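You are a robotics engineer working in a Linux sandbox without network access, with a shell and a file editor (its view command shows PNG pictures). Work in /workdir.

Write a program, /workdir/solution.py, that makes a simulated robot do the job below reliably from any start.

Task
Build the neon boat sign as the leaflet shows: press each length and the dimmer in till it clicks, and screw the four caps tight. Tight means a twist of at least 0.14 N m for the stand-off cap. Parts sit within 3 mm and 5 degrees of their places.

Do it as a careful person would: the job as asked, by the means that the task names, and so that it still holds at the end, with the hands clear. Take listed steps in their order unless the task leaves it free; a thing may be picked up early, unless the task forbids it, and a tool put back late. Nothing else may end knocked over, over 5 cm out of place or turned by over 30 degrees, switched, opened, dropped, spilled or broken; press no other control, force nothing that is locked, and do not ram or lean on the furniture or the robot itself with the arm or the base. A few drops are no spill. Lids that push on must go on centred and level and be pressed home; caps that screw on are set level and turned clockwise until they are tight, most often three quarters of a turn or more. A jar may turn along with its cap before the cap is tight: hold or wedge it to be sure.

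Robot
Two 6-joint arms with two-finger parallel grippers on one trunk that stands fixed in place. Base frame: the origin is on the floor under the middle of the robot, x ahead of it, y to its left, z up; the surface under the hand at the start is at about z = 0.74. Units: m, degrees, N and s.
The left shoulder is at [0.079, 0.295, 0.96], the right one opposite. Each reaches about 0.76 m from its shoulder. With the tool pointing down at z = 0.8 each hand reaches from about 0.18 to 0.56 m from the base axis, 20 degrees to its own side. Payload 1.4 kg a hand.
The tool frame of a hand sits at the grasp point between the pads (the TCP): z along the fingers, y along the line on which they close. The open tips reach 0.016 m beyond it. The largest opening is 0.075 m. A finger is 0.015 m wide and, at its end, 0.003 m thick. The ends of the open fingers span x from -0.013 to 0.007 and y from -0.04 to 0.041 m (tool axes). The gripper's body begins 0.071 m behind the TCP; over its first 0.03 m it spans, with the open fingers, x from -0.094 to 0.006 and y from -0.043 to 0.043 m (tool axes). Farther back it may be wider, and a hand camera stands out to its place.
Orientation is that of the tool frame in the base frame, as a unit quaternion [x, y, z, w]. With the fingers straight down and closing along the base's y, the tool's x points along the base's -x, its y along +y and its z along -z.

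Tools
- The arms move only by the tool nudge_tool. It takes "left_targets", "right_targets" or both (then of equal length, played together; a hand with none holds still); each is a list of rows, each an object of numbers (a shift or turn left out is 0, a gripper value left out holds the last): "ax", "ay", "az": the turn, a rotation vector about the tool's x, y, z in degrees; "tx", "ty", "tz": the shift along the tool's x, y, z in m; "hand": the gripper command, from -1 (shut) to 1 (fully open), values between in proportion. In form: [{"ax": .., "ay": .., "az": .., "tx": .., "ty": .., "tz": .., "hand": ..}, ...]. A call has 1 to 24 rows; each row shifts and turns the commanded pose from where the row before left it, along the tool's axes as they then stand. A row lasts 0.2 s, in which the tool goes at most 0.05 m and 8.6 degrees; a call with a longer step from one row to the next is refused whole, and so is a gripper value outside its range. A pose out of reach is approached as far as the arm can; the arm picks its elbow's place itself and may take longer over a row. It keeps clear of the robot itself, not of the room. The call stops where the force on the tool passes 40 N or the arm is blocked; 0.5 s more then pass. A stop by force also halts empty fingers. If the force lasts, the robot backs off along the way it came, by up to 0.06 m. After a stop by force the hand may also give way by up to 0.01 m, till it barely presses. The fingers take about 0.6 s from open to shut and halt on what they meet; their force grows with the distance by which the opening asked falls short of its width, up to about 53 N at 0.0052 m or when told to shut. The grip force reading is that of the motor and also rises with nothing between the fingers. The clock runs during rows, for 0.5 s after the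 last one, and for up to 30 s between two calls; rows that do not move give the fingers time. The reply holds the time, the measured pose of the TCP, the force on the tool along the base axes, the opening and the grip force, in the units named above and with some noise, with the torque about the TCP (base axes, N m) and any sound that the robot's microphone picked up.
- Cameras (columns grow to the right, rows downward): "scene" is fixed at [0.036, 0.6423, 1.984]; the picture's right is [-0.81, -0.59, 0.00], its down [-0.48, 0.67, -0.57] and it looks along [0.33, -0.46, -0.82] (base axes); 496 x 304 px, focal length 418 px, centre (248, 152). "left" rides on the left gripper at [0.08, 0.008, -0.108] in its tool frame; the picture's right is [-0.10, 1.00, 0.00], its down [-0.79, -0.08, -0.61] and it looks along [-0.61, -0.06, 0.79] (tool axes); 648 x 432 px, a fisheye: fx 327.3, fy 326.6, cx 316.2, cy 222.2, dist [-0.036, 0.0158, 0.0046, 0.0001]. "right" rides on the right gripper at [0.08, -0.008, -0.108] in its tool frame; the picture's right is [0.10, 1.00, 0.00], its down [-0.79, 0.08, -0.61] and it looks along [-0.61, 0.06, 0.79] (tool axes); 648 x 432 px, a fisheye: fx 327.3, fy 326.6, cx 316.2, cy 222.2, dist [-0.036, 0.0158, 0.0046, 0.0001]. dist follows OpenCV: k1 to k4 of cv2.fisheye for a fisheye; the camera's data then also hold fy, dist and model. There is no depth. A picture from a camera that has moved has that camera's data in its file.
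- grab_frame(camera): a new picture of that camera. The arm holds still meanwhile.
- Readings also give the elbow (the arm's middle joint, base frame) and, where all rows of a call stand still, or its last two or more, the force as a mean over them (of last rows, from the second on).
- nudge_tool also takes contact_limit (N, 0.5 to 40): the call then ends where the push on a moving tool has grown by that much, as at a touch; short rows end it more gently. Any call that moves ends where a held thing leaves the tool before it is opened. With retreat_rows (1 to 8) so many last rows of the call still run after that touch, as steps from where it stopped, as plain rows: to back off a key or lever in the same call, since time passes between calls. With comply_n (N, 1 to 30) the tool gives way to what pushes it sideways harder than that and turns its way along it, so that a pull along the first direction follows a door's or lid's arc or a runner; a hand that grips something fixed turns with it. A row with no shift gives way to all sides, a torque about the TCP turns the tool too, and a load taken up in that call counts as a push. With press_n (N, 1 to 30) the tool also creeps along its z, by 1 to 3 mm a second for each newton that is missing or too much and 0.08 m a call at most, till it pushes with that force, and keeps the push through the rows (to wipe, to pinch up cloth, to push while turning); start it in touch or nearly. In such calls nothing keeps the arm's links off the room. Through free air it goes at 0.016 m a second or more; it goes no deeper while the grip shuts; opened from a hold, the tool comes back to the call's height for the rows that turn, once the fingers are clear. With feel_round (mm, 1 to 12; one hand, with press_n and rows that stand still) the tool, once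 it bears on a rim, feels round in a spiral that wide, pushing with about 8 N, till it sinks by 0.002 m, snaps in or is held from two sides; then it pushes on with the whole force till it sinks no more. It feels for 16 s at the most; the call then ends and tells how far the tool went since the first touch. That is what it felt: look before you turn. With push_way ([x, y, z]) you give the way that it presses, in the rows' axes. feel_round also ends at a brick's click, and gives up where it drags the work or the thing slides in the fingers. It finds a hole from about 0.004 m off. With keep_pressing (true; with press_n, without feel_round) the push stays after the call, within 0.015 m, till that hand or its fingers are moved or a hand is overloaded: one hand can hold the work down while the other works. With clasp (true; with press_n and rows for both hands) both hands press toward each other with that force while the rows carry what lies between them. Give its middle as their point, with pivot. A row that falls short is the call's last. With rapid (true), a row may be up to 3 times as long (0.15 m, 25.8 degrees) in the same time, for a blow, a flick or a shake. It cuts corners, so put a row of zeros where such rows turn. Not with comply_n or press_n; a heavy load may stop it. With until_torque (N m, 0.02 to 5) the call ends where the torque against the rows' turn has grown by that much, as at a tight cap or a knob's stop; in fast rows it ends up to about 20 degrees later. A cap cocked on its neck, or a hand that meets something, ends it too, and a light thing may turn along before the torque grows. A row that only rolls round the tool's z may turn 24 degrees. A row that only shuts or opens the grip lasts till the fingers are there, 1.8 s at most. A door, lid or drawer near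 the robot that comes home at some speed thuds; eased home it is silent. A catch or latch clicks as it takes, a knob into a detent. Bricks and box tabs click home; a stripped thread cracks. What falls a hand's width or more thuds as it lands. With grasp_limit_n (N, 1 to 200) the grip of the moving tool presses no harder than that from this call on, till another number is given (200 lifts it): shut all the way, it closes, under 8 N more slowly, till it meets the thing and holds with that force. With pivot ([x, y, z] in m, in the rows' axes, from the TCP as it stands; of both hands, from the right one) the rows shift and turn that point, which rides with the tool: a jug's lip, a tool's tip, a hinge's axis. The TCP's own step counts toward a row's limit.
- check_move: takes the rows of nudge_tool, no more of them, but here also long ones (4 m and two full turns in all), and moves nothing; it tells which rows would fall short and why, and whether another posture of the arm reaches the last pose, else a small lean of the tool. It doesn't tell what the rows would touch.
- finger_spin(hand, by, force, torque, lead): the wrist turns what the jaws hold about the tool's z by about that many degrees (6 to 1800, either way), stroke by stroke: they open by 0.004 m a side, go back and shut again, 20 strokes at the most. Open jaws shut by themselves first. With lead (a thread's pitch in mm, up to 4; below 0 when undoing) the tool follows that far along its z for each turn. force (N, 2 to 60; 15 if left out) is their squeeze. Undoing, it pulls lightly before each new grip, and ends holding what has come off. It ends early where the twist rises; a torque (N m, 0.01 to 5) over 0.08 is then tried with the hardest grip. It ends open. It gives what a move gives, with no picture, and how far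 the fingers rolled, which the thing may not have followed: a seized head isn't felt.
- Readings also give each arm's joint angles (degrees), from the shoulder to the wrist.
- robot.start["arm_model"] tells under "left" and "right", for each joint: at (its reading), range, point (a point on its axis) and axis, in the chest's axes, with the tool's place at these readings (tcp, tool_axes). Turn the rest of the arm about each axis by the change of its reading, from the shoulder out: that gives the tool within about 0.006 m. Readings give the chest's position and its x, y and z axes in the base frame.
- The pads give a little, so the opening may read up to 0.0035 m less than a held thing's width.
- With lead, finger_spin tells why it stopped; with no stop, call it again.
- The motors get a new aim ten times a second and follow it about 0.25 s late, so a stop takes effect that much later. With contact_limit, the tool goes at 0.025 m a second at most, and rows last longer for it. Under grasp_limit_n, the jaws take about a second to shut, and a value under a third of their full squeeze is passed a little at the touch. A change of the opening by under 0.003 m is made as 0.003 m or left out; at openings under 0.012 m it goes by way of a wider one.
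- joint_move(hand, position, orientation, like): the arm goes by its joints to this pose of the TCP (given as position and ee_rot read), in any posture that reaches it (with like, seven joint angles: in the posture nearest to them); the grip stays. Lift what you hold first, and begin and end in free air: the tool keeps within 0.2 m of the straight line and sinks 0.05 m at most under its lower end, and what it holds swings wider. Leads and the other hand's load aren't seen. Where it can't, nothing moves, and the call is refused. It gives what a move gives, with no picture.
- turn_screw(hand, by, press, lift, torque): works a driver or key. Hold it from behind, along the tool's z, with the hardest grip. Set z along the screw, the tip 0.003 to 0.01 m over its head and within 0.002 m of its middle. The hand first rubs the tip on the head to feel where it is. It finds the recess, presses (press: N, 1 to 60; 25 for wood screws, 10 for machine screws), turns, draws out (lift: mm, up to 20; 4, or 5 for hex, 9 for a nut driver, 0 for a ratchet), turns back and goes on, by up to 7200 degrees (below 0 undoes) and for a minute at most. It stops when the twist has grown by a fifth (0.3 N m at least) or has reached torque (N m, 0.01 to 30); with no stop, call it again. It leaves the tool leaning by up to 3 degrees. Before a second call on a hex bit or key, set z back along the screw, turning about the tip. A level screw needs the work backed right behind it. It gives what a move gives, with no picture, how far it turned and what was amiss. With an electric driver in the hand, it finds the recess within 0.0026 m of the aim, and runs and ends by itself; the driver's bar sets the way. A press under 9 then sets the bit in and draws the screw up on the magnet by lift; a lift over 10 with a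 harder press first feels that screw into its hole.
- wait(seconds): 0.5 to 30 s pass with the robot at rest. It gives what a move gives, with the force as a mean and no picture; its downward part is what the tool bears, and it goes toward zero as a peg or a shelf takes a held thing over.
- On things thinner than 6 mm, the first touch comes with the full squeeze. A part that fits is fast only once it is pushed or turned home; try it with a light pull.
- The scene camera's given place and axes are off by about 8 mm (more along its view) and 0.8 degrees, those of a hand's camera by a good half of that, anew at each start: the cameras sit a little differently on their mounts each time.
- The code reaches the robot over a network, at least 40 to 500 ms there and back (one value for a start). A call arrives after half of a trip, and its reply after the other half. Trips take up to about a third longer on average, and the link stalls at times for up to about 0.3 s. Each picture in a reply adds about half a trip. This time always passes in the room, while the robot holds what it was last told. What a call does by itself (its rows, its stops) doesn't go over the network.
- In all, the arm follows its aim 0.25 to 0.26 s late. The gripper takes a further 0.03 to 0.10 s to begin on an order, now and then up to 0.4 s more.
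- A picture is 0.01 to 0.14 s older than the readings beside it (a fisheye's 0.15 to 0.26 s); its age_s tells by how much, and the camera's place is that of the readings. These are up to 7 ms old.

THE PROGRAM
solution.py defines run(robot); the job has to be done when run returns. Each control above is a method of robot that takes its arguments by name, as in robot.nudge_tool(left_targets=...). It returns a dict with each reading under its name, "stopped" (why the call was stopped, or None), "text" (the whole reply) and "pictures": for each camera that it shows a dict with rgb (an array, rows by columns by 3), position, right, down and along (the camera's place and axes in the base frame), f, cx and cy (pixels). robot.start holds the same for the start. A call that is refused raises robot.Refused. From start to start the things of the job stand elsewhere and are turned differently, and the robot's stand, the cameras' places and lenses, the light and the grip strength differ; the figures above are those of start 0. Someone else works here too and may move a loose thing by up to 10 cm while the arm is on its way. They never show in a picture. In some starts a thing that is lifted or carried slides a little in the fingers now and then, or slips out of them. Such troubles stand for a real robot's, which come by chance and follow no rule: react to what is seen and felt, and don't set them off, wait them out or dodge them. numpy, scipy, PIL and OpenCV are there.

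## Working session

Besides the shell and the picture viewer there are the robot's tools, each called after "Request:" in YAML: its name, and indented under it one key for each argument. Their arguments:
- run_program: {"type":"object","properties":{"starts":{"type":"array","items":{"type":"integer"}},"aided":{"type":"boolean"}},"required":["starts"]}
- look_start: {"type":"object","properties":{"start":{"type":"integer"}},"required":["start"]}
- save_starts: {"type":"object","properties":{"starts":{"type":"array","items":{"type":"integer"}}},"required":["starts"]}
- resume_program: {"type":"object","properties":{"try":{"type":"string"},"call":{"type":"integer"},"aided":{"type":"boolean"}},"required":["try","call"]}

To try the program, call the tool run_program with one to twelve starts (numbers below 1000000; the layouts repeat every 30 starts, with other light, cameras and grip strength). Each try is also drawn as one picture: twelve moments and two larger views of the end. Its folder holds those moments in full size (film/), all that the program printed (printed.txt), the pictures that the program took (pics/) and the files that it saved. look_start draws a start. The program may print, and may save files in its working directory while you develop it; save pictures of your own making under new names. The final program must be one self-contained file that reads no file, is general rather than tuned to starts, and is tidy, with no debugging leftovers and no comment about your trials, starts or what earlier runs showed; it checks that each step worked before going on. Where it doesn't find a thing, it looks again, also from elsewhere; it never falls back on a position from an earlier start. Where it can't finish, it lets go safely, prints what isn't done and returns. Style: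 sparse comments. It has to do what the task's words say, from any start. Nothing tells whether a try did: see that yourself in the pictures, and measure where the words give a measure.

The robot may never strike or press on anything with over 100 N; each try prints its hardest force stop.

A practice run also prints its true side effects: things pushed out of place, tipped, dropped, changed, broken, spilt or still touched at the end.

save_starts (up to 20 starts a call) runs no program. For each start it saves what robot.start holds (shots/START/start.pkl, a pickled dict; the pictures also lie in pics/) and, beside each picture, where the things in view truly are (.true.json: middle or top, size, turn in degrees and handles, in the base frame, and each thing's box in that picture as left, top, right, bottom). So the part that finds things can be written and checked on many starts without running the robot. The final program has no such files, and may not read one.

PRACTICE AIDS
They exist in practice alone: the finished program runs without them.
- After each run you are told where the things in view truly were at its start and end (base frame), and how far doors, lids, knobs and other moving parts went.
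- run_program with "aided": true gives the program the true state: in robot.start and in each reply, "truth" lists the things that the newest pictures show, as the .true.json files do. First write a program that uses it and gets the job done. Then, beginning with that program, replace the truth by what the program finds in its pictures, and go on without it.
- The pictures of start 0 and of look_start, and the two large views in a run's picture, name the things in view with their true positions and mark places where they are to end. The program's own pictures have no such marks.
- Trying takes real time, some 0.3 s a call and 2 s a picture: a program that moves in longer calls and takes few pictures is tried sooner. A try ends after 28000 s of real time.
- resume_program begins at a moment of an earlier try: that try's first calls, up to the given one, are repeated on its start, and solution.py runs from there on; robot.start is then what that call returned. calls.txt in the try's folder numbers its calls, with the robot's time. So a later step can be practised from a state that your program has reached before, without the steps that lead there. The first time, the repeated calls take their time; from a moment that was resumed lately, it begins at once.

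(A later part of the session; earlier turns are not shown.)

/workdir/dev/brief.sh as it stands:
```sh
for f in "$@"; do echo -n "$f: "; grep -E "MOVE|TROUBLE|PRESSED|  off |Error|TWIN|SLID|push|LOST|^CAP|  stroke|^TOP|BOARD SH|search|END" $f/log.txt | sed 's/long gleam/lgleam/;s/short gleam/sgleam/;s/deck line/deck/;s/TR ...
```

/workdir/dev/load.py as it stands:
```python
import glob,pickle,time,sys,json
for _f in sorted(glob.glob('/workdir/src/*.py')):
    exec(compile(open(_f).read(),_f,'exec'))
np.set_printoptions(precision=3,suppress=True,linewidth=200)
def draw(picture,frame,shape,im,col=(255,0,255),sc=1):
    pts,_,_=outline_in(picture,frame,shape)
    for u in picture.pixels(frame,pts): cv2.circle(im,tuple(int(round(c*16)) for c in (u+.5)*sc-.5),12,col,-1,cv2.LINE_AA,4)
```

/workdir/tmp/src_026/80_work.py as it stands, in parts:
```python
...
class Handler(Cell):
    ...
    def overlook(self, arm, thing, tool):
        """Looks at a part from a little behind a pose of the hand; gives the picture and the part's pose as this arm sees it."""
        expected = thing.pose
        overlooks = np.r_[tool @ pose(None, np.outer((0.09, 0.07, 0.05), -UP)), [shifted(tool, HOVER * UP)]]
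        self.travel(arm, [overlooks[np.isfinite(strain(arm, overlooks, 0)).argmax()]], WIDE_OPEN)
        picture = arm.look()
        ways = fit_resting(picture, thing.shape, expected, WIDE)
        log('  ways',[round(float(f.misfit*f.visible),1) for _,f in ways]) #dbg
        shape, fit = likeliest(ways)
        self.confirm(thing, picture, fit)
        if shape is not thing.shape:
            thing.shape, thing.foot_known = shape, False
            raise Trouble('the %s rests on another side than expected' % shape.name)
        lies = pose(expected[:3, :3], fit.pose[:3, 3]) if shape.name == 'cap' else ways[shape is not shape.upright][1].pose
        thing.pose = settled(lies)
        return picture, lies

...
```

View /workdir/tmp/m.png

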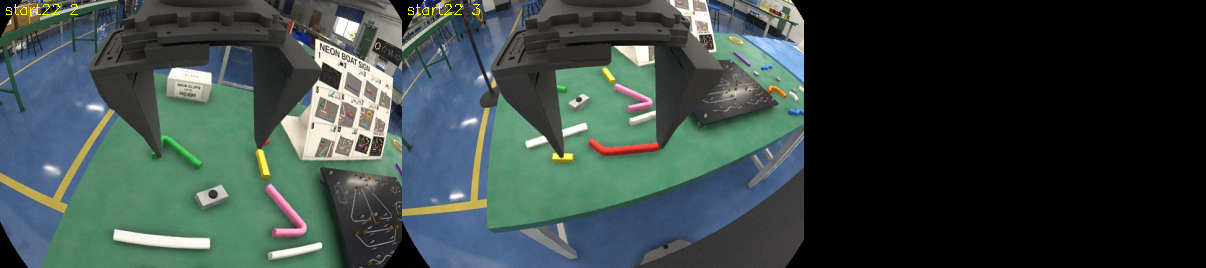

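```bash
cd /workdir; cat tmp/rolls.py | cut -c1-250; python3 tmp/rolls.py runs/026_start* | cut -c1-150 | sort | awk 'NR<=200' | head -120
```

```text
import re,glob,sys
exec(open('/workdir/dev/load.py').read())
shapes={p.shape.name:p.shape for p in make_places()}
for f in sorted(sum([glob.glob('/workdir/runs/%s_*/log.txt'%r) for r in sys.argv[1:]],[])):
    L=open(f).read().splitlines()
    for i,l in enumerate(L):
        m=re.match(r'MOVE (.*) (left|right) cost \S+ roll None from \[(.*?)\].*hold \[(.*?)\] tilt (\d+)',l)
        if not m: continue
        seg=[]
        for k in L[i+1:]:
            if k.startswith('MOVE'): break
            seg.append(k)
        g=lambda w:next((re.search(r'\[(.*?)\]',k).group(1) for k in seg if w in k),'')
        t=lambda s:' '.join('%5.1f'%float(v) for v in s.split())
        holds,_=touches_for(shapes[m.group(1)].on_side);h=holds[norm(holds[:,:3,3]*1000-np.array(m.group(4).split(),float)).argmin()]
        pitch=np.degrees(np.arctan2(h[2,0],-h[2,2]))
        print(f.split('/')[3][:11].ljust(11),m.group(1)[:5],m.group(2)[0],m.group(3)[:11].ljust(11),'tilt',m.group(5).rjust(2),'pitch %3.0f roll %3.0f'%(pitch,np.degrees(np.arcsin(h[2,1]))),'|',t(g('touch miss')),'|',t(g('drag miss')),'OK' if any('RO
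```

```bash
cd /workdir; python3 tmp/rolls.py 026 | sed 's/026_start//;s/  */ /g;s/tilt //;s/pitch /p/;s/roll /r/;s/rests on another side than expected/other/' | cut -c1-95 | awk '{k=$NF; print}' | sort -k2,2 | head -110
```

```text
1 deck l 0.55 0.32 0 14 p-12 r-8 | -0.1 0.0 0.2 | -1.5 -4.4 -7.4 OK
10 deck l 0.46 0.35 0 25 p-24 r-8 | 1.3 0.1 -0.5 | -0.5 -10.2 -6.9 no
10 deck l 0.46 0.35 0 8 p0 r-8 | 0.7 -0.2 -0.1 | -1.9 -8.0 -7.3 no
10 deck r 0.27 0. 0 8 p0 r8 | -0.1 -0.6 0.2 | 2.5 -8.6 -6.5 OK
11 deck l 0.42 0.38 0 8 p0 r8 | 0.1 0.0 1.1 | 4.3 -11.4 -4.9 OK
20 deck l 0.35 0.37 0 8 p0 r8 | -1.0 0.1 1.1 | 3.8 -5.4 -5.4 OK
26 deck l 0.55 0.43 0 8 p0 r-8 | 0.6 0.2 0.3 | -0.7 -7.6 -6.1 OK
28 deck l 0.37 0.29 0 8 p0 r8 | -0.0 -0.6 0.9 | 1.4 -5.3 -6.5 OK
5 deck l 0.43 0.23 0 25 p-24 r-8 | -0.5 -0.2 0.2 | -4.5 -7.6 -6.5 OK
5 deck l 0.43 0.23 0 8 p0 r-8 | -0.8 0.6 1.4 | -5.9 -9.4 -5.1 no
8 deck l 0.42 0.24 0 17 p15 r8 | -3.2 -1.2 1.6 | 1.1 -7.6 -5.1 OK
8 deck l 0.56 0.12 0 24 p-24 r0 | -0.0 0.6 -1.0 | 1.5 2.7 -11.3 no
1 horiz r 0.46 -0.38 8 p0 r-8 | 1.5 -0.4 1.0 | -2.3 -6.9 -5.8 OK
10 horiz r 0.49 -0.42 8 p0 r8 | 0.2 -0.3 -0.1 | 0.1 -4.8 -7.1 OK
11 horiz r 0.37 -0.26 8 p0 r8 | -0.8 1.0 1.0 | 3.1 -1.3 -6.7 OK
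17 horiz r 0.34 -0.56 8 p0 r8 | 0.3 0.3 0.8 | 4.7 -3.8 -6.0 OK
20 horiz r 0.31 -0.37 8 p0 r-8 | 0.1 -0.7 1.7 | -5.5 -7.8 -4.8 OK
26 horiz l 0.32 -0.05 8 p0 r8 | -1.2 -0.5 1.5 | 2.9 -6.8 -5.4 OK
28 horiz r 0.57 -0.18 24 p-24 r0 | 1.8 -0.3 -1.8 | 1.1 1.6 -11.4 OK
28 horiz r 0.57 -0.18 8 p0 r8 | -0.7 -1.1 -0.5 | -1.7 -21.6 5.2 no
5 horiz r 0.4 -0.39 8 p0 r-8 | 0.5 0.0 1.6 | -1.7 -10.0 -5.7 OK
8 horiz r 0.2 -0.6 25 p-24 r8 | -1.3 -0.2 0.4 | -0.1 2.8 -7.0 no
8 horiz r 0.22 -0.65 8 p0 r-8 | 0.2 -0.9 -0.2 | -3.9 -9.7 -6.6 no
8 horiz r 0.22 -0.65 8 p0 r8 | 0.5 -0.5 -0.3 | 5.8 0.1 -8.3 no
8 horiz r 0.27 -0.62 17 p15 r8 | -0.5 1.0 -0.3 | 3.4 -2.9 -6.6 no
8 horiz r 0.27 -0.62 8 p0 r8 | -0.4 0.2 -0.1 | 2.4 -5.0 -7.8 no
8 horiz r 0.56 -0.43 14 p-12 r8 | -1.1 0.0 -0.4 | 1.0 -2.1 -8.1 no
8 horiz r 0.56 -0.43 25 p-24 r8 | 1.1 0.1 -1.1 | 3.6 -1.5 -8.4 no
1 long l 0.53 0.22 0 14 p-12 r-8 | -0.2 -0.4 -0.1 | -2.5 -7.6 -6.9 OK
10 long l 0.27 -0.03 8 p0 r-8 | 1.0 -0.3 0.5 | -1.6 -5.9 -6.5 no
10 long r 0.27 -0.03 8 p0 r8 | -2.7 1.2 0.3 | 0.1 -6.4 -6.7 OK
11 long r 0.34 0.09 0 14 p-12 r8 | -0.8 -1.0 -0.8 | 0.3 -12.2 -7.1 OK
17 long l 0.46 0.43 0 8 p0 r-8 | 0.3 0.8 0.5 | -0.7 -7.3 -6.9 OK
20 long l 0.41 0.18 0 8 p0 r-8 | 0.1 -0.2 0.7 | -0.1 -20.4 6.7 no
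20 long l 0.41 0.18 0 8 p0 r8 | -0.2 -0.7 0.7 | -1.2 -18.7 6.8 no
20 long r 0.39 -0.43 8 p0 r-8 | 0.6 -0.6 0.3 | -2.4 -2.8 -7.5 OK
26 long r 0.32 -0.05 14 p-12 r8 | 0.7 -0.6 -1.0 | 0.6 -4.6 -7.8 OK
28 long l 0.26 0.52 0 8 p0 r-8 | 1.2 0.1 0.8 | -2.7 -7.8 -6.0 OK
5 long l 0.27 0.12 0 8 p0 r-8 | 1.4 -1.8 1.2 | -2.5 1.9 -7.5 OK
8 long l 0.47 0.29 0 8 p0 r-8 | 1.2 3.4 0.8 | no
1 mast r 0.27 0.06 0 14 p-12 r8 | -1.2 -0.5 -1.5 | 2.0 -8.0 -8.2 OK
11 mast l 0.4 0.54 0 8 p0 r8 | -1.5 -1.7 1.2 | 0.5 -7.3 -5.9 OK
20 mast r 0.29 0.14 0 14 p-12 r8 | 2.2 -1.3 -1.5 | 6.4 -9.6 -7.8 OK
22 mast l 0.46 0.33 0 8 p0 r-8 | 0.0 -0.1 -0.2 | -1.1 -5.3 -8.2 OK
26 mast l 0.45 0.21 0 8 p0 r-8 | 0.6 0.9 0.3 | 1.1 -9.7 -7.0 OK
28 mast l 0.56 0.07 0 24 p-24 r0 | 1.5 0.9 -0.3 | 0.3 3.0 -11.0 OK
8 mast l 0.25 0.12 0 8 p0 r8 | -0.8 0.4 0.9 | -0.8 -3.7 -6.7 OK
1 penna l 0.24 0.03 0 17 p15 r-8 | | no
1 penna l 0.24 0.1 0 17 p15 r-8 | -1.1 1.3 -1.7 | -4.2 7.1 -9.8 no
1 penna r 0.24 0.02 0 15 p15 r0 | | no
1 penna r 0.39 -0.46 25 p-24 r-8 | -0.8 -1.2 -0.7 | -4.3 -8.6 -7.2 OK
10 penna l 0.27 0.35 0 0 p0 r0 | -1.5 -2.5 0.0 | -2.7 -21.1 2.6 no
10 penna r 0.3 -0.03 8 p0 r-8 | 1.6 -0.1 -0.2 | -2.7 -4.3 -7.5 OK
11 penna l 0.37 0.48 0 17 p15 r8 | -1.3 0.5 0.0 | 2.7 -6.2 -6.6 no
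11 penna l 0.37 0.48 0 25 p-24 r8 | -0.6 0.1 -1.3 | -0.3 -3.1 -7.6 no
11 penna l 0.39 0.39 0 25 p-24 r8 | -0.1 -0.5 -1.1 | 4.6 -8.0 -7.3 OK
11 penna l 0.52 0.41 0 0 p0 r0 | 0.9 -1.6 -1.1 | 4.0 -4.9 -11.5 no
11 penna l 0.52 0.41 0 14 p-12 r8 | -0.2 -0.1 -1.2 | 1.1 -9.5 -8.1 no
17 penna l 0.4 0.42 0 8 p0 r8 | 0.2 -0.4 -0.1 | 4.1 -4.2 -6.8 OK
20 penna l 0.6 0.24 0 25 p-24 r-8 | 0.9 0.2 -0.9 | -1.4 -8.6 -7.0 OK
26 penna l 0.32 -0.04 8 p0 r-8 | -0.6 0.1 -0.8 | -1.3 -3.1 -8.7 no
26 penna l 0.32 -0.09 14 p-12 r8 | -0.7 1.2 -0.7 | -2.1 -5.1 -7.5 OK
26 penna r 0.32 -0.04 8 p0 r-8 | 0.0 0.2 -0.8 | -4.0 -5.5 -8.4 no
28 penna l 0.29 0.27 0 8 p0 r-8 | 0.6 -0.0 -0.2 | -1.3 -5.1 -8.1 OK
5 penna l 0.39 0.49 0 8 p0 r-8 | -0.4 -0.5 -1.4 | -1.3 -10.8 -8.2 OK
8 penna l 0.25 0.46 0 8 p0 r-8 | -0.5 -0.7 -0.3 | -3.7 -3.9 -7.9 OK
1 short l 0.3 0.26 0 0 p0 r0 | 0.7 0.8 -0.9 | 1.1 9.2 -10.2 no
1 short l 0.3 0.26 0 17 p15 r-8 | -0.5 -0.5 -0.9 | -0.3 -17.4 5.1 no
1 short r 0.27 0.02 0 14 p-12 r8 | -1.9 0.6 -1.4 | 1.5 -5.7 -8.0 OK
10 short l 0.37 0.25 0 8 p0 r-8 | 0.3 -0.8 -0.6 | -0.4 -2.7 -8.1 no
10 short l 0.37 0.26 0 8 p0 r8 | 0.4 -1.1 -0.4 | 0.4 -3.1 -6.5 no
10 short r 0.27 -0. 8 p0 r8 | 0.1 0.1 -0.8 | 2.7 -7.8 -7.4 OK
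11 short l 0.46 0.44 0 8 p0 r-8 | 1.3 -0.8 -0.6 | -3.1 -10.6 -7.8 OK
17 short l 0.54 0.35 0 14 p-12 r-8 | -0.1 0.1 -1.2 | -2.3 -8.5 -7.4 no
17 short l 0.54 0.35 0 8 p0 r-8 | -0.5 -0.9 -1.7 | -8.8 -7.7 -8.2 OK
20 short l 0.32 0.3 0 8 p0 r-8 | 0.3 0.1 -0.4 | -3.8 -3.0 -7.7 OK
26 short l 0.43 0.36 0 8 p0 r8 | -0.1 -0.4 -0.3 | 3.5 -2.3 -7.3 OK
28 short l 0.36 0.2 0 8 p0 r-8 | 0.6 -0.2 0.1 | -3.1 -8.6 -6.4 OK
5 short l 0.46 0.49 0 8 p0 r8 | -0.2 -0.5 -0.9 | 1.6 -8.6 -7.6 OK
```

```bash
cd /workdir; for a in "8 horizon sun" "11 pennant jib" "10 deck mast" "10 short gull" "26 pennant jib"; do set -- $a; echo "== $a"; awk -v a="^MOVE $2" -v b="^MOVE $3" '$0~a{f=1} $0~b{f=0} {if(f)print prev2 "\n" prev; prev2=""; prev=$0}' runs/026_start$1/log.txt | grep -E "crease|spot|^MOVE|ROLLED|TROUBLE" | sed 's/  */ /g' | awk '/^MOVE/{printf "\n%s %s",$2,($6=="roll"||$7=="roll")?"R":"other";next}/crease/{printf " cr%s",$2;next}/spot/{sub(/.*\[ ?/,"");printf " (%.0f,%.0f,y%.0f)",$1,$2,$6;next}/ROLLED/{printf " OK";next}{printf " X"}'; echo; done
```

```text
== 8 horizon sun
 (1,2,y180)
horizon R (-1,1,y180) (-1,-11,y-180) X cr0.33 (-1,1,y180)
horizon R (1,-1,y0) (1,-13,y0) X cr0.35 (-1,1,y0)
horizon other (-5,-1,y0) cr0.09 (-0,-1,y-0)
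horizon R (-1,2,y-0) (-0,-13,y0) X cr0.09 (1,-2,y0)
horizon R (1,0,y-0) (-1,-13,y0) X cr0.10 (-0,-1,y0)
horizon other (1,0,y180) cr0.50 (1,0,y0)
horizon R (-2,-2,y0) (1,-13,y-0) X cr0.51 (-0,5,y-180)
horizon R (-0,2,y180) (-1,-13,y180) X cr0.48 (-2,-2,y0)
horizon other (1,1,y-0) cr0.49 (-1,1,y-0)
horizon R (0,-1,y-0) (0,-13,y179) X
== 11 pennant jib
 (-2,-0,y0)
pennant R (-0,1,y-1) (0,-14,y0) X cr0.04 (-0,-2,y0)
pennant R (-0,2,y-0) (0,-13,y1) X cr0.05 (0,-2,y-0)
pennant other (3,2,y-0) cr0.06 (-3,-2,y0)
pennant R (-0,2,y180) (0,-13,y3) X cr0.06 (0,-2,y-2)
pennant R (2,1,y0) (-0,-15,y0) X cr0.04 (-2,-1,y-0)
pennant other (3,1,y0) cr0.06 (-3,-1,y-0)
pennant R (1,2,y-0) (0,-5,y5) OK
pennant other (2,-1,y-0) X X
== 10 deck mast
 (-3,-2,y0)
deck R (1,0,y0) (0,-13,y0) X cr0.08 (0,-2,y-0)
deck R (-0,2,y-0) (-1,-14,y0) X cr0.06 (1,-1,y0)
deck other (-0,1,y0) cr0.09 (1,-2,y-0)
deck R (-1,2,y-0) (2,-5,y2) OK
deck other (-0,0,y-0)
== 10 short gull
 (0,-1,y-0)
short R (-2,2,y180) (-1,-12,y180) X cr0.04 (-1,2,y-180)
short R (1,2,y180) (0,-13,y-178) X cr0.04 (0,2,y-180)
short other (-2,1,y-0) cr0.37 (3,-0,y0)
short R (-1,3,y-180) (2,-6,y0) OK
short other (0,0,y-0)
== 26 pennant jib
 (1,3,y0)
pennant R (-2,-2,y-1) (0,-13,y-0) X cr0.04 (0,-0,y0)
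pennant R (-0,-0,y0) (-0,-14,y-1) X cr0.04 (1,1,y1)
pennant other (-1,0,y-0) cr0.49 (2,-0,y0)
pennant R (-2,0,y-0) (1,-2,y-3) OK
pennant other (-2,0,y0)
```

```bash
cd /workdir; grep -E "^MOVE wave|TROUBLE" runs/026_start8/log.txt | sed 's/  */ /g' | cut -c1-150 | head -8; echo; for s in 1 20 28; do grep -B7 -E "get round the cap" runs/026_start$s/log.txt | sed 's/  */ /g' | grep -v "^ board" | cut -c1-150 | tail -6; grep -B200 "get round the cap" runs/026_start$s/log.txt | grep "^CAP" | tail -1; done; grep -B6 "get round the horizon" runs/026_start28/log.txt | sed 's/  */ /g' | cut -c1-150 | grep -v ways
```

```text
MOVE wave right cost 5.2 carry [ 0.27 -0.36] from [ 0.25 -0.36 0.74] to [ 0.07 -0.11] hold [29.43 0.21 18.99] tilt 15 t 94.0 call 52
MOVE wave right cost 3.6 carry [ 0.27 -0.36] from [ 0.27 -0.36 0.74] to [ 0.07 -0.11] hold [27.63 0.72 18.5 ] tilt 0 t 131.5 call 66
MOVE wave right cost 3.6 carry [ 0.27 -0.36] from [ 0.27 -0.36 0.74] to [ 0.07 -0.11] hold [27.63 0.72 18.5 ] tilt 0 t 184.2 call 80
MOVE wave right cost 3.9 carry [ 0.27 -0.36] from [ 0.27 -0.36 0.74] to [ 0.07 -0.11] hold [22.2 3.23 18.5 ] tilt 0 t 211.6 call 94
MOVE wave right cost 3.6 carry [ 0.27 -0.36] from [ 0.27 -0.36 0.74] to [ 0.07 -0.11] hold [27.63 0.72 18.5 ] tilt 0 t 237.7 call 108
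MOVE wave right cost 3.6 carry [ 0.27 -0.36] from [ 0.27 -0.36 0.74] to [ 0.07 -0.11] hold [27.63 0.72 18.5 ] tilt 0 t 264.3 call 122
MOVE wave right cost 4.2 carry [ 0.27 -0.43] from [ 0.27 -0.36 0.74] to [ 0.07 -0.11] hold [26.14 1.49 19.4 ] tilt 12 t 292.2 call 137
MOVE wave right cost 3.5 carry [ 0.27 -0.43] from [ 0.27 -0.43 0.74] to [ 0.07 -0.11] hold [27.63 0.72 18.5 ] tilt 0 t 321.7 call 153

 #997 nudge_tool: stopped in row 5 (right hand): the torque grew by the amount asked; the commanded pose is now the measured one
 stroke 21 True sum 426 pic 252 h 1.3 (0.77) w 23.8 M [0.05, 0.1, -0.15] board [ 395.91 -176.23] -175.6 t 2170.8
 cap miss [-5.2 -1.42 -4.26] [-2.06 1.02 -2.28]
 stroke 142 False sum 446 pic 253 h 1.3 (0.77) w 24.1 M [-0.02, 0.09, 0.09] board [ 396.44 -176.1 ] -175.7 t 2193.2
 cap miss [ -7.14 -2.45 -11.74] [ -7.25 -3.4 -10.79]
TROUBLE the fingers do not get round the cap 
CAP right [-0.16 -0.12] stroke 142.5 tilt 41 open 0.038000000000000006 t 2080.9 call 961
 off [-0.34 -0.34 -0.34 -0.14 -0.14 -0.14 1.89 1.89 1.89] F [-2. -1.7 4.2] [([0.504, -0.306, 0.775], -130.0, 0)]
 along -0.3 across -0.3 z 1.9 slope -0.47
 end 2679.2
CAP left [0.16 0.12] stroke 142.5 tilt 0 open 0.046 t 2679.2 call 1067
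 cap miss [ -8.79 -14.56 2.83] [-15.2 -8.92 3.59]
TROUBLE the fingers do not get round the cap 
CAP left [0.16 0.12] stroke 142.5 tilt 0 open 0.046 t 2679.2 call 1067
 cap miss [ 2.04 -1.25 2.1 ] [ 2.04 -1.25 2.1 ]
 stroke 142 False sum 0 pic 230 h 1.5 (1.00) w 23.6 M [0.01, -0.09, 0.11] board [375.7 -27.02] 98.0 t 2170.7
 cap miss [ 3.28 -0.66 2.46] [ 0.51 -0.11 0.41]
 stroke 142 False sum 142 pic 231 h 1.0 (0.98) w 23.9 M [-0.06, -0.2, 0.1] board [376.2 -27.02] 98.1 t 2199.7
 cap miss [ 4.53 -1.18 -12.45] [ 4.51 -1.43 -12.48]
TROUBLE the fingers do not get round the cap 
CAP left [ 0.16 -0.12] stroke 142.5 tilt 0 open 0.034 t 2137.6 call 914
MOVE horizon right cost 0.6 seat None from [ 0.56 -0.18 0.74] to [ 0.11 -0.02] hold [-6.23 0. 19.4 ] tilt 12 t 929.7 call 408
 spot 115 horizon 71 1.00 sd 0.8 [-0.35 0.37 -0.38 -0.01 0.02 -0.02]
 ADRIFT [ 0.38 0.17 -1.07 4.2 -0.15 1.25]
 close 54 1.00 [ 1.05 -2.41 0.03 0.02 0. 0.1 ] open 0.024999999999999998 z -0.3
 grip miss [ 17.82 1.76 -21.71 1.52 -3.01 0.82]
TROUBLE the fingers do not get round the horizon 
MOVE horizon right cost 1.7 seat None from [ 0.56 -0.18 0.74] to [ 0.11 -0.02] hold [-1.5 0. 19.19] tilt 33 t 957.8 call 420
 spot 117 horizon 71 1.00 sd 1.4 [-1.09 0.14 0.39 -0.01 0. -0.12]
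 ADRIFT [ 0.61 0.14 -1.03 4.27 0.79 1.55]
 close 58 1.00 [-0.45 -0.8 -0.15 0. 0. -0.11] open 0.020999999999999998 z 0.2
 grip miss [ 15.84 -6.18 -21.47 -0.36 -3.7 0.4 ]
TROUBLE the fingers do not get round the horizon 
```

```bash
cd /workdir; for s in 5 8 11 26 17; do grep -B60 -m1 "does not go into" runs/026_start$s/log.txt | awk '/^MOVE/{n=0} {a[n++]=$0} END{for(i=0;i<n;i++)print a[i]}' | grep -E "^MOVE| off |hover|TROUBLE|push" | sed 's/  */ /g;s/ F \[[^]]*\]//' | cut -c1-170 | awk '/hover/{printf "[h %s] ",$NF;next}{print}' | tail -5; done
```

```text
[h 4.7]  off [0.62 0.02 0.52 0.02 2.05 2.05 1.97 1.9 9.29 9.53 9.4 9.67] [([0.382, -0.107, 0.788], -174.0, 3)]
[h 3.6]  off [-1.96 -2.76 -2.11 -2.77 6.47 6.48 6.38 6.29 11.55 10.18 10.98 9.54] [([0.385, -0.111, 0.789], -175.0, 5)]
[h 2.9]  off [ 0.87 0.34 0.77 0.33 -1.08 -1.04 -1.15 -1.19 7.29 9.91 7.43 9.26] [([0.381, -0.104, 0.787], -174.0, 3)]
[h 4.6]  off [-1.69 -2.71 -1.89 -2.74 5.68 5.69 5.56 5.45 10.72 9.87 9.9 8.56] [([0.385, -0.11, 0.787], -174.0, 5)]
TROUBLE the mainsail does not go into its place 
[h 0.7]  off [-0.36 -0.38 -0.36 -0.38 -1.1 -1.1 -1.09 -1.09 7.62 7.52 7.58 7.48] [([0.425, 0.015, 0.784], -87.0, 1)]
[h 0.9]  off [1.72 2.22 1.81 2.22 0.87 0.87 0.81 0.75 8.47 7.88 8.26 7.66] [([0.427, 0.013, 0.784], -87.0, 1)]
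[h 1.4]  off [-1.48 -1.35 -1.45 -1.35 -1.58 -1.58 -1.6 -1.61 7.39 7.39 7.38 7.37] [([0.425, 0.016, 0.783], -87.0, 1)]
[h 1.3]  off [1.46 2.71 1.68 2.72 4.27 4.3 4.13 3.99 9.36 7.67 8.94 7.42] [([0.43, 0.012, 0.785], -87.0, 2)]
TROUBLE the jib does not go into its place 
[h 2.5]  off [ 1.53 1.53 1.53 0.03 -0.28 -0.13 10.86 10.84 10.85] []
[h 2.8]  off [ 1.8 1.8 1.8 -1.37 -1.25 -1.31 12.06 12.15 12.1 ] []
[h 2.8]  off [-1.24 -1.25 -1.24 -0.42 -0.28 -0.35 11.99 11.01 11.5 ] []
[h 2.6]  off [ 5.69 5.68 5.69 0.46 1. 0.73 14.62 14.25 14.44] []
TROUBLE the short gleam does not go into its place 
[h 1.2]  off [-0.61 -0.6 -0.6 1.91 0.92 1.41 8.87 9.55 9.21] []
[h 1.4]  off [ 2.91 2.91 2.91 0.25 -0.19 0.03 8.73 8.74 8.73] []
[h 1.3]  off [-2.14 -2.13 -2.13 1.07 0.59 0.83 8.85 9.76 9.3 ] []
[h 1.3]  off [3.22 3.22 3.22 0.67 0.36 0.52 8.83 8.58 8.7 ] []
TROUBLE the short gleam does not go into its place 
[h 1.4]  off [-0.87 -0.37 -0.62 0.88 0.88 0.88 9.6 9.48 9.54] [([0.571, 0.112, 0.786], 90.0, 3)]
[h 1.3]  off [0.52 0.41 0.46 3.29 3.29 3.29 9.35 9.53 9.44] [([0.573, 0.112, 0.785], 91.0, 4)]
[h 1.0]  off [ 0.04 -0.33 -0.14 -1.31 -1.32 -1.32 10.35 9.44 9.89] [([0.569, 0.112, 0.785], 91.0, 3)]
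[h 0.7]  off [0.62 0.76 0.69 4.79 4.78 4.78 8.81 9.68 9.24] [([0.575, 0.112, 0.785], 90.0, 4)]
TROUBLE the dimmer does not go into its place 
```

```bash
cd /workdir; wc -l src/*; cat src/10_geom.py src/20_shapes.py
```

```text
   175 src/10_geom.py
   159 src/20_shapes.py
   439 src/30_vision.py
   291 src/40_arm.py
   170 src/50_bench.py
   273 src/60_plan.py
   146 src/70_hands.py
   349 src/80_work.py
   106 src/85_caps.py
   154 src/90_job.py
  2262 total
"""Builds the neon boat sign with two arms, working from the hand cameras."""
import contextlib
import functools
import itertools

import cv2
import numpy as np
from scipy.spatial.transform import Rotation

TABLE_Z = 0.74
BOARD_Z = 0.7665
UP = np.array([0.0, 0.0, 1.0])
DOWN = np.diag([-1.0, 1.0, -1.0])
SIDE = {'left': 1, 'right': -1}


class Trouble(Exception):
    """A step did not work out; it may be tried again."""


# ---------------------------------------------------------------- geometry

def pose(rot=None, pos=(0.0, 0.0, 0.0)):
    rot, pos = np.eye(3) if rot is None else np.asarray(rot), np.asarray(pos, float)
    out = np.zeros(np.broadcast_shapes(rot.shape[:-2], pos.shape[:-1]) + (4, 4))
    out[..., :3, :3], out[..., :3, 3], out[..., 3, 3] = rot, pos, 1
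    return out


def turn(axis, degrees):
    a = np.radians(degrees)
    i, j = (axis + 1) % 3, (axis + 2) % 3
    out = np.zeros(np.shape(a) + (3, 3))
    out[..., axis, axis] = 1
    out[..., i, i] = out[..., j, j] = np.cos(a)
    out[..., j, i], out[..., i, j] = np.sin(a), -np.sin(a)
    return out


def inv(m):
    rot = np.swapaxes(m[..., :3, :3], -1, -2)
    return pose(rot, -(rot @ m[..., :3, 3:])[..., 0])


def apply(m, points):
    points = np.asarray(points, float)
    if m.ndim == 2:
        return points @ m[:3, :3].T + m[:3, 3]
    return points @ np.swapaxes(m[..., :3, :3], -1, -2) + m[..., None, :3, 3]


def twist(x):
    return pose(Rotation.from_rotvec(x[3:]).as_matrix(), x[:3])


def untwist(m):
    return np.concatenate([m[..., :3, 3], Rotation.from_matrix(m[..., :3, :3]).as_rotvec()], -1)


def shifted(m, offset):
    out = np.array(m)
    out[..., :3, 3] += offset
    return out


def flat_pose(x, y, z, yaw):
    return pose(turn(2, yaw), np.stack(np.broadcast_arrays(x, y, z), -1))


def yaw_of(m):
    return np.degrees(np.arctan2(m[..., 1, 0], m[..., 0, 0]))


def unit(v):
    return v / np.maximum(np.linalg.norm(v, axis=-1, keepdims=True), 1e-12)


def norm(v):
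    return np.linalg.norm(v, axis=-1)


def angle_between(a, b):
    return np.degrees(np.arccos(np.clip(np.sum(unit(a) * unit(b), -1), -1, 1)))


def blend(a, b, count):
    """Poses on the straight way from a to b, without a."""
    t = np.arange(1, count + 1)[:, None] / count
    spin = untwist(inv(a) @ b)[3:]
    return pose(a[:3, :3] @ Rotation.from_rotvec(spin * t).as_matrix(), a[:3, 3] + t * (b[:3, 3] - a[:3, 3]))


def grid(*axes):
    return np.stack(np.meshgrid(*axes, indexing='ij'), -1).reshape(-1, len(axes))


# ---------------------------------------------------------------- kinematics

JOINT_AXES = (2, 1, 1, 1, 2, 0)
LINKS = ((0.02, 0, 0), (0, 0, 0.264), (0.245, 0, 0.06), (0.0741, 0, 0), (0, 0, 0))
FLANGE = pose([[0, 0, 1], [0, 1, 0], [-1, 0, 0]], (0.1663, 0, -0.044))
LINK_MASSES = ((1, 1.47, (0, 0, 0.13)), (2, 0.98, (0.12, 0, 0.055)), (3, 0.47, (0.055, 0, 0.03)),
               (4, 0.4, (0, 0, 0)), (5, 0.75, (0.07, 0, -0.01)))
HAND_BALLS = np.array([(0.063, 0, -0.115, 0.039), (-0.03, 0, -0.057, 0.08)])  # centre and radius
BASE_CORNER = (0.158, 0.425, 0.845)


def arm_root(hand):
    return np.array([0.06, 0.3 * SIDE[hand], 0.96])


def link_frames(hand, q):
    frames = [pose(turn(2, q[..., 0]), arm_root(hand))]
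    for j in range(1, 6):
        frames.append(frames[-1] @ pose(turn(JOINT_AXES[j], q[..., j]), LINKS[j - 1]))
    return frames


def forward(hand, q):
    return link_frames(hand, q)[-1] @ FLANGE


def inverse(hand, m):
    """Joint angles for tool poses; NaN where the arm is too short."""
    rot = m[..., :3, :3]
    wrist = m[..., :3, 3] - 0.1663 * rot[..., 2] - 0.044 * rot[..., 0] - arm_root(hand)
    q1 = np.degrees(np.arctan2(wrist[..., 1], wrist[..., 0]))
    local = turn(2, -q1) @ rot
    q5 = np.degrees(np.arcsin(np.clip(local[..., 1, 2], -1, 1)))
    pitch = np.arctan2(-local[..., 2, 2], local[..., 0, 2])
    rest = turn(2, -q5) @ turn(1, -np.degrees(pitch)) @ local
    q6 = np.degrees(np.arctan2(rest[..., 2, 1], rest[..., 1, 1]))
    out = np.hypot(wrist[..., 0], wrist[..., 1]) - 0.02 - 0.0741 * np.cos(pitch)
    high = wrist[..., 2] + 0.0741 * np.sin(pitch)
    a, b, d = 0.264, np.hypot(0.245, 0.06), np.hypot(out, high)
    with np.errstate(invalid='ignore'):
        q2 = np.degrees(np.arctan2(out, high) - np.arccos((a * a + d * d - b * b) / (2 * a * d)))
        q3 = np.degrees(np.pi / 2 - np.arccos((a * a + b * b - d * d) / (2 * a * b)) + np.arctan2(0.06, 0.245))
    return np.stack([q1, q2, q3, np.degrees(pitch) - q2 - q3, q5, q6], -1)


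def jacobian(hand, q, point=None):
    """Rows: shift of the point (m) and turn (rad) for one radian of each joint."""
    frames = link_frames(hand, q)
    point = (frames[-1] @ FLANGE)[..., :3, 3] if point is None else point
    axes = [f[..., :3, a] for f, a in zip(frames, JOINT_AXES)]
    return np.stack([np.concatenate([np.cross(a, point - f[..., :3, 3]), a], -1) for a, f in zip(axes, frames)], -1)


def off_body(hand, q):
    """The room between the hand and the robot's base or the arm's post, as the robot itself reckons it."""
    balls = apply(forward(hand, q), HAND_BALLS[:, :3])
    base, post = norm((abs(balls) - BASE_CORNER).clip(0)), norm(balls[..., :2] - arm_root(hand)[:2]) - 0.053
    return (np.minimum(base, post) - HAND_BALLS[:, 3]).min(-1)


def weight_torque(hand, q):
    frames = link_frames(hand, q)
    torque, mass, moment = np.zeros(np.shape(q)), 0.0, 0.0
    for j, m, centre in LINK_MASSES[::-1]:
        mass += m
        moment = moment + m * (frames[j][..., :3, :3] @ np.array(centre, float) + frames[j][..., :3, 3])
        lever, axis = moment - mass * frames[j][..., :3, 3], frames[j][..., :3, JOINT_AXES[j]]
        torque[..., j] = 9.81 * (lever[..., 0] * axis[..., 1] - lever[..., 1] * axis[..., 0])
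    return torque


def read_joints(hand, reply):
    """Joint readings, sharpened by the finer reading of the tool's position."""
    j, side = reply[hand + '_joint angles'], SIDE[hand]
    q = np.array([-side * j[0], j[1], j[3] - 90, j[4], side * (j[5] - 90), -side * j[6]])
    jac = np.radians(jacobian(hand, q)[:3])
    miss = np.array(reply[hand + '_position']) - forward(hand, q)[:3, 3]
    return q + jac.T @ np.linalg.solve(jac @ jac.T + np.eye(3) * 0.002 ** 2, miss)

# ---------------------------------------------------------------- the kit (mm; board: x right, y up)

MM = 0.001
BOARD_HALF = np.array([0.18, 0.135])
CLIP_HEIGHT, SEAT_HEIGHT = 0.0105, 0.002
STUDS = grid((160, -160), (-115, 115))
D_SECTION = np.array([(-6, 4.5), (-6, 0), (-2, 0), (2, 0), (6, 0), (6, 4.5)]
                     + [(6 * np.cos(a), 9 + 6 * np.sin(a)) for a in np.linspace(0, np.pi, 9)]) * MM


def resample(line, step):
    run = np.concatenate([[0], np.cumsum(norm(np.diff(line, axis=0)))])
    at = np.linspace(0, run[-1], max(int(round(run[-1] / step)), 1) + 1)
    return np.stack([np.interp(at, run, column) for column in line.T], 1)


def filleted(corners, radius):
    corners = np.array(corners, float)
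    out = [corners[0]]
    for a, b, c in zip(corners, corners[1:], corners[2:]):
        u, v = unit(a - b), unit(c - b)
        half = np.arccos(u @ v) / 2
        centre = b + unit(u + v) * radius / np.sin(half)
        spokes = [b + w * radius / np.tan(half) - centre for w in (u, v)]
        out += list(centre + radius * unit(np.linspace(*spokes, 16)))
    return np.array(out + [corners[-1]])


def tangents(line):
    return unit(np.gradient(line, axis=0))


def sweep(line, section):
    across = np.cross(UP, tangents(line))
    return line[:, None] + across[:, None] * section[:, :1] + UP * section[:, 1:]


def in_view(eye, points, cores, lead=0.012):
    """Whether the rays to the points pass by the lengths with these cores, as far as they lie by the lead before them."""
    along = unit(points - eye) @ (cores - eye).T
    return ~np.any((norm(cores - eye) ** 2 - along ** 2 < 0.006 ** 2) & (along < norm(points - eye)[:, None] - lead), 1)


class Shape:
    """A solid made of rings, resting on z = 0, with the line along which it can be gripped."""

    def __init__(self, name, colour, rings, line, width, turns=(0,)):
        self.name, self.colour, self.rings, self.line, self.width, self.turns = name, colour, rings, line, width, turns
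        self.points = rings.reshape(-1, 3)
        self.height, self.radius = self.points[:, 2].max(), norm(self.points[:, :2]).max()
        self.upright, self.on_side, self.core, self.centre = self, None, rings[2:-2].mean(1), line.mean(0)
        along, around = np.diff(rings, axis=0), np.roll(rings, -1, 1) - rings
        faces = unit(np.cross(around[:-1] + around[1:], along + np.roll(along, -1, 1)))
        edges = [(rings[:-1] + along / 2, along, faces, np.roll(faces, 1, 1))]
        for end, sign in ((0, -1), (-1, 1)):
            lid = np.broadcast_to(sign * unit(along[end].mean(0)), faces[end].shape)
            edges.append((rings[end] + around[end] / 2, around[end], faces[end], lid))
        self.edges = [np.concatenate([e[i].reshape(-1, 3) for e in edges]) for i in range(4)]
        self.end = np.repeat([0, 1, 2], [e[0].size // 3 for e in edges])

    def outline(self, eye):
        """Points of the silhouette seen from the eye, the outward directions there, and the end that each is on."""
        at, along, first, second = self.edges
        rim = np.sum((eye - at) * first, 1) * np.sum((eye - at) * second, 1) < 0
        at, out = at[rim], unit(np.cross(along[rim], eye - at[rim]))
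        out *= np.sign(np.sum(out * (first + second)[rim], 1, keepdims=True))
        free = in_view(eye, at + 0.0015 * out, self.core, -np.inf)
        return at[free], out[free], self.end[rim][free]

    def squashed(self, grasp, scale):
        """The shape as it looks when it gives between the pads."""
        rings = apply(grasp, apply(inv(grasp), self.rings) * (1, scale, 1))
        return Shape(self.name, self.colour, rings, self.line, self.width)


def make_length(name, colour, path, turns=(0,)):
    line = resample(np.c_[path, np.zeros(len(path))] * MM, 0.004)
    shape = Shape(name, colour, sweep(line, D_SECTION), line, 0.012, turns)
    if len(path) == 2:
        foot_to_the_left = pose(turn(0, 90), (0, 0.0075, 0.006))
        shape.on_side = Shape(name, colour, apply(foot_to_the_left, shape.rings), line, 0.015)
        shape.on_side.upright = shape
    return shape


def make_straight(name, colour, length):
    return make_length(name, colour, [(-length / 2, 0), (length / 2, 0)], (0, 180))


def make_dimmer():
    line = np.linspace((-0.025, 0, 0), (0.025, 0, 0), 13)
    section = resample(np.array([(-13, 0), (13, 0), (13, 15), (-13, 15), (-13, 0)]) * MM, 0.0041)[:-1]
    return Shape('dimmer', 'grey', sweep(line, section), line, 0.026, (0, 180))


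def make_cap():
    rim = turn(2, np.arange(0, 360, 7.5)) @ (0.012, 0, 0)
    return Shape('cap', 'steel', rim + np.linspace(0, 0.012, 3)[:, None, None] * UP, np.zeros((1, 3)), 0.024, range(0, 360, 15))


def make_stud():
    rim = turn(2, np.arange(0, 360, 30)) @ (MM, 0, 0)
    rings = np.array([radius * rim + z * MM * UP for radius, z in ((3.2, -2), (3.2, 2), (3.2, 5.8), (2, 7))])
    return Shape('stud', 'steel', rings, np.zeros((1, 3)), 0.0064)


STUD = make_stud()


class Place:
    """Where a part belongs on the board, and the clips that take it."""

    def __init__(self, shape, x, y, clips=(), yaw=0):
        self.shape, self.seat = shape, flat_pose(x * MM, y * MM, SEAT_HEIGHT, yaw)
        self.clips, self.state = np.reshape(clips, (-1, 2)) * MM, 'empty'
        self.turned, self.tries = 0, 0


def make_places():
    """The leaflet's steps, in their order."""
    u, a = np.linspace(-58, 58, 117), np.linspace(0, np.pi, 90)
    wave = make_length('wave', 'blue', np.c_[u, 4.9 * np.sin(u * np.pi / 29)], (0, 180))
    hull = make_length('hull', 'red', filleted([(-82, 15), (-56, -15), (56, -15), (82, 15)], 18))
    jib = make_length('jib', 'green', filleted([(28, 44), (-34, -44), (28, -44)], 9))
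    mainsail = make_length('mainsail', 'pink', filleted([(-32, 49), (38, -49), (-32, -49)], 9))
    sun = make_length('sun', 'orange', np.c_[40 * np.cos(a), 40 * np.sin(a) - 20])
    gull = make_length('gull', 'white', filleted([(-24, 7.5), (0, -8), (24, 7.5)], 9))
    cap = make_cap()
    return [Place(wave, -70, -108, [(-29, 0), (29, 0)]), Place(wave, 70, -108, [(-29, 0), (29, 0)]),
            Place(hull, -60, -59, [(-42, -15), (42, -15)]),
            Place(make_straight('deck line', 'white', 104), -60, -41, [(-34.5, 0), (34.5, 0)]),
            Place(make_straight('mast', 'white', 140), -60, 48, [(-49, 0), (30.5, 0)], 90),
            Place(make_straight('pennant', 'red', 36), -25, 113, [(0, 0)]),
            Place(jib, -114, 32, [(17.5, 28.5), (6, -44)]),
            Place(mainsail, -2, 37, [(-19.5, 31.5), (-7.5, -49)]),
            Place(make_straight('horizon', 'purple', 112), 108, -22, [(-28, 0), (28, 0)]),
            Place(sun, 108, 16, [(-30, 6.7), (30, 6.7)]),
            Place(make_straight('long gleam', 'yellow', 72), 108, -50, [(-24.5, 0), (24.5, 0)]),
            Place(make_straight('short gleam', 'yellow', 40), 108, -78, [(0, 0)]),
            Place(gull, 52, 100.5, [(-14.6, 1), (14.6, 1)]), Place(gull, 112, 74.4, [(-14.6, 1), (14.6, 1)]),
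            Place(make_dimmer(), -150, 58, [(0, 0)], 90)] + [Place(cap, x, y, [(0, 0)]) for x, y in STUDS]


# ---------------------------------------------------------------- the hand (tool frame)

MOUNT = {'left': pose(Rotation.from_matrix([[-0.0972, -0.7871, -0.6091], [0.9953, -0.0768, -0.0596],
                                            [0.0002, -0.6121, 0.7908]]).as_matrix(), (0.0798, 0.0079, -0.1073)),
         'right': pose(Rotation.from_matrix([[0.0978, -0.787, -0.6091], [0.9952, 0.0773, 0.06],
                                             [-0.0002, -0.6121, 0.7908]]).as_matrix(), (0.0799, -0.0079, -0.1073))}
FINGER_CORNERS = np.array([
    [(5.94, 0, 16), (6.41, 2.37, 16), (6.41, 7.23, -11.49), (6.51, 23.21, -50), (-4.49, -0.82, 16), (-46.71, 1.56, -31.18)],
    [(5.25, 0, 16), (6.62, 2.87, 16), (6.34, 7.87, -11.12), (6.62, 23.69, -50), (-4.43, -0.13, 16), (-46.81, 2.18, -31.08)]]) * MM
FINGER_RINGS = np.array([[(6.4, 0, z), (6.4, thick, z), (back, thick, z), (back, 0, z)] for z, thick, back in
                         ((16, 2.7, -4.5), (-11.3, 7.6, -29), (-31, 15.6, -47), (-50, 23.5, -52), (-71, 24, -52))]) * MM
WIDE_OPEN = 0.075


def finger(points, side, opening):
    return (points + np.array([0, opening / 2, 0])) * np.array([1, side, 1])
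```

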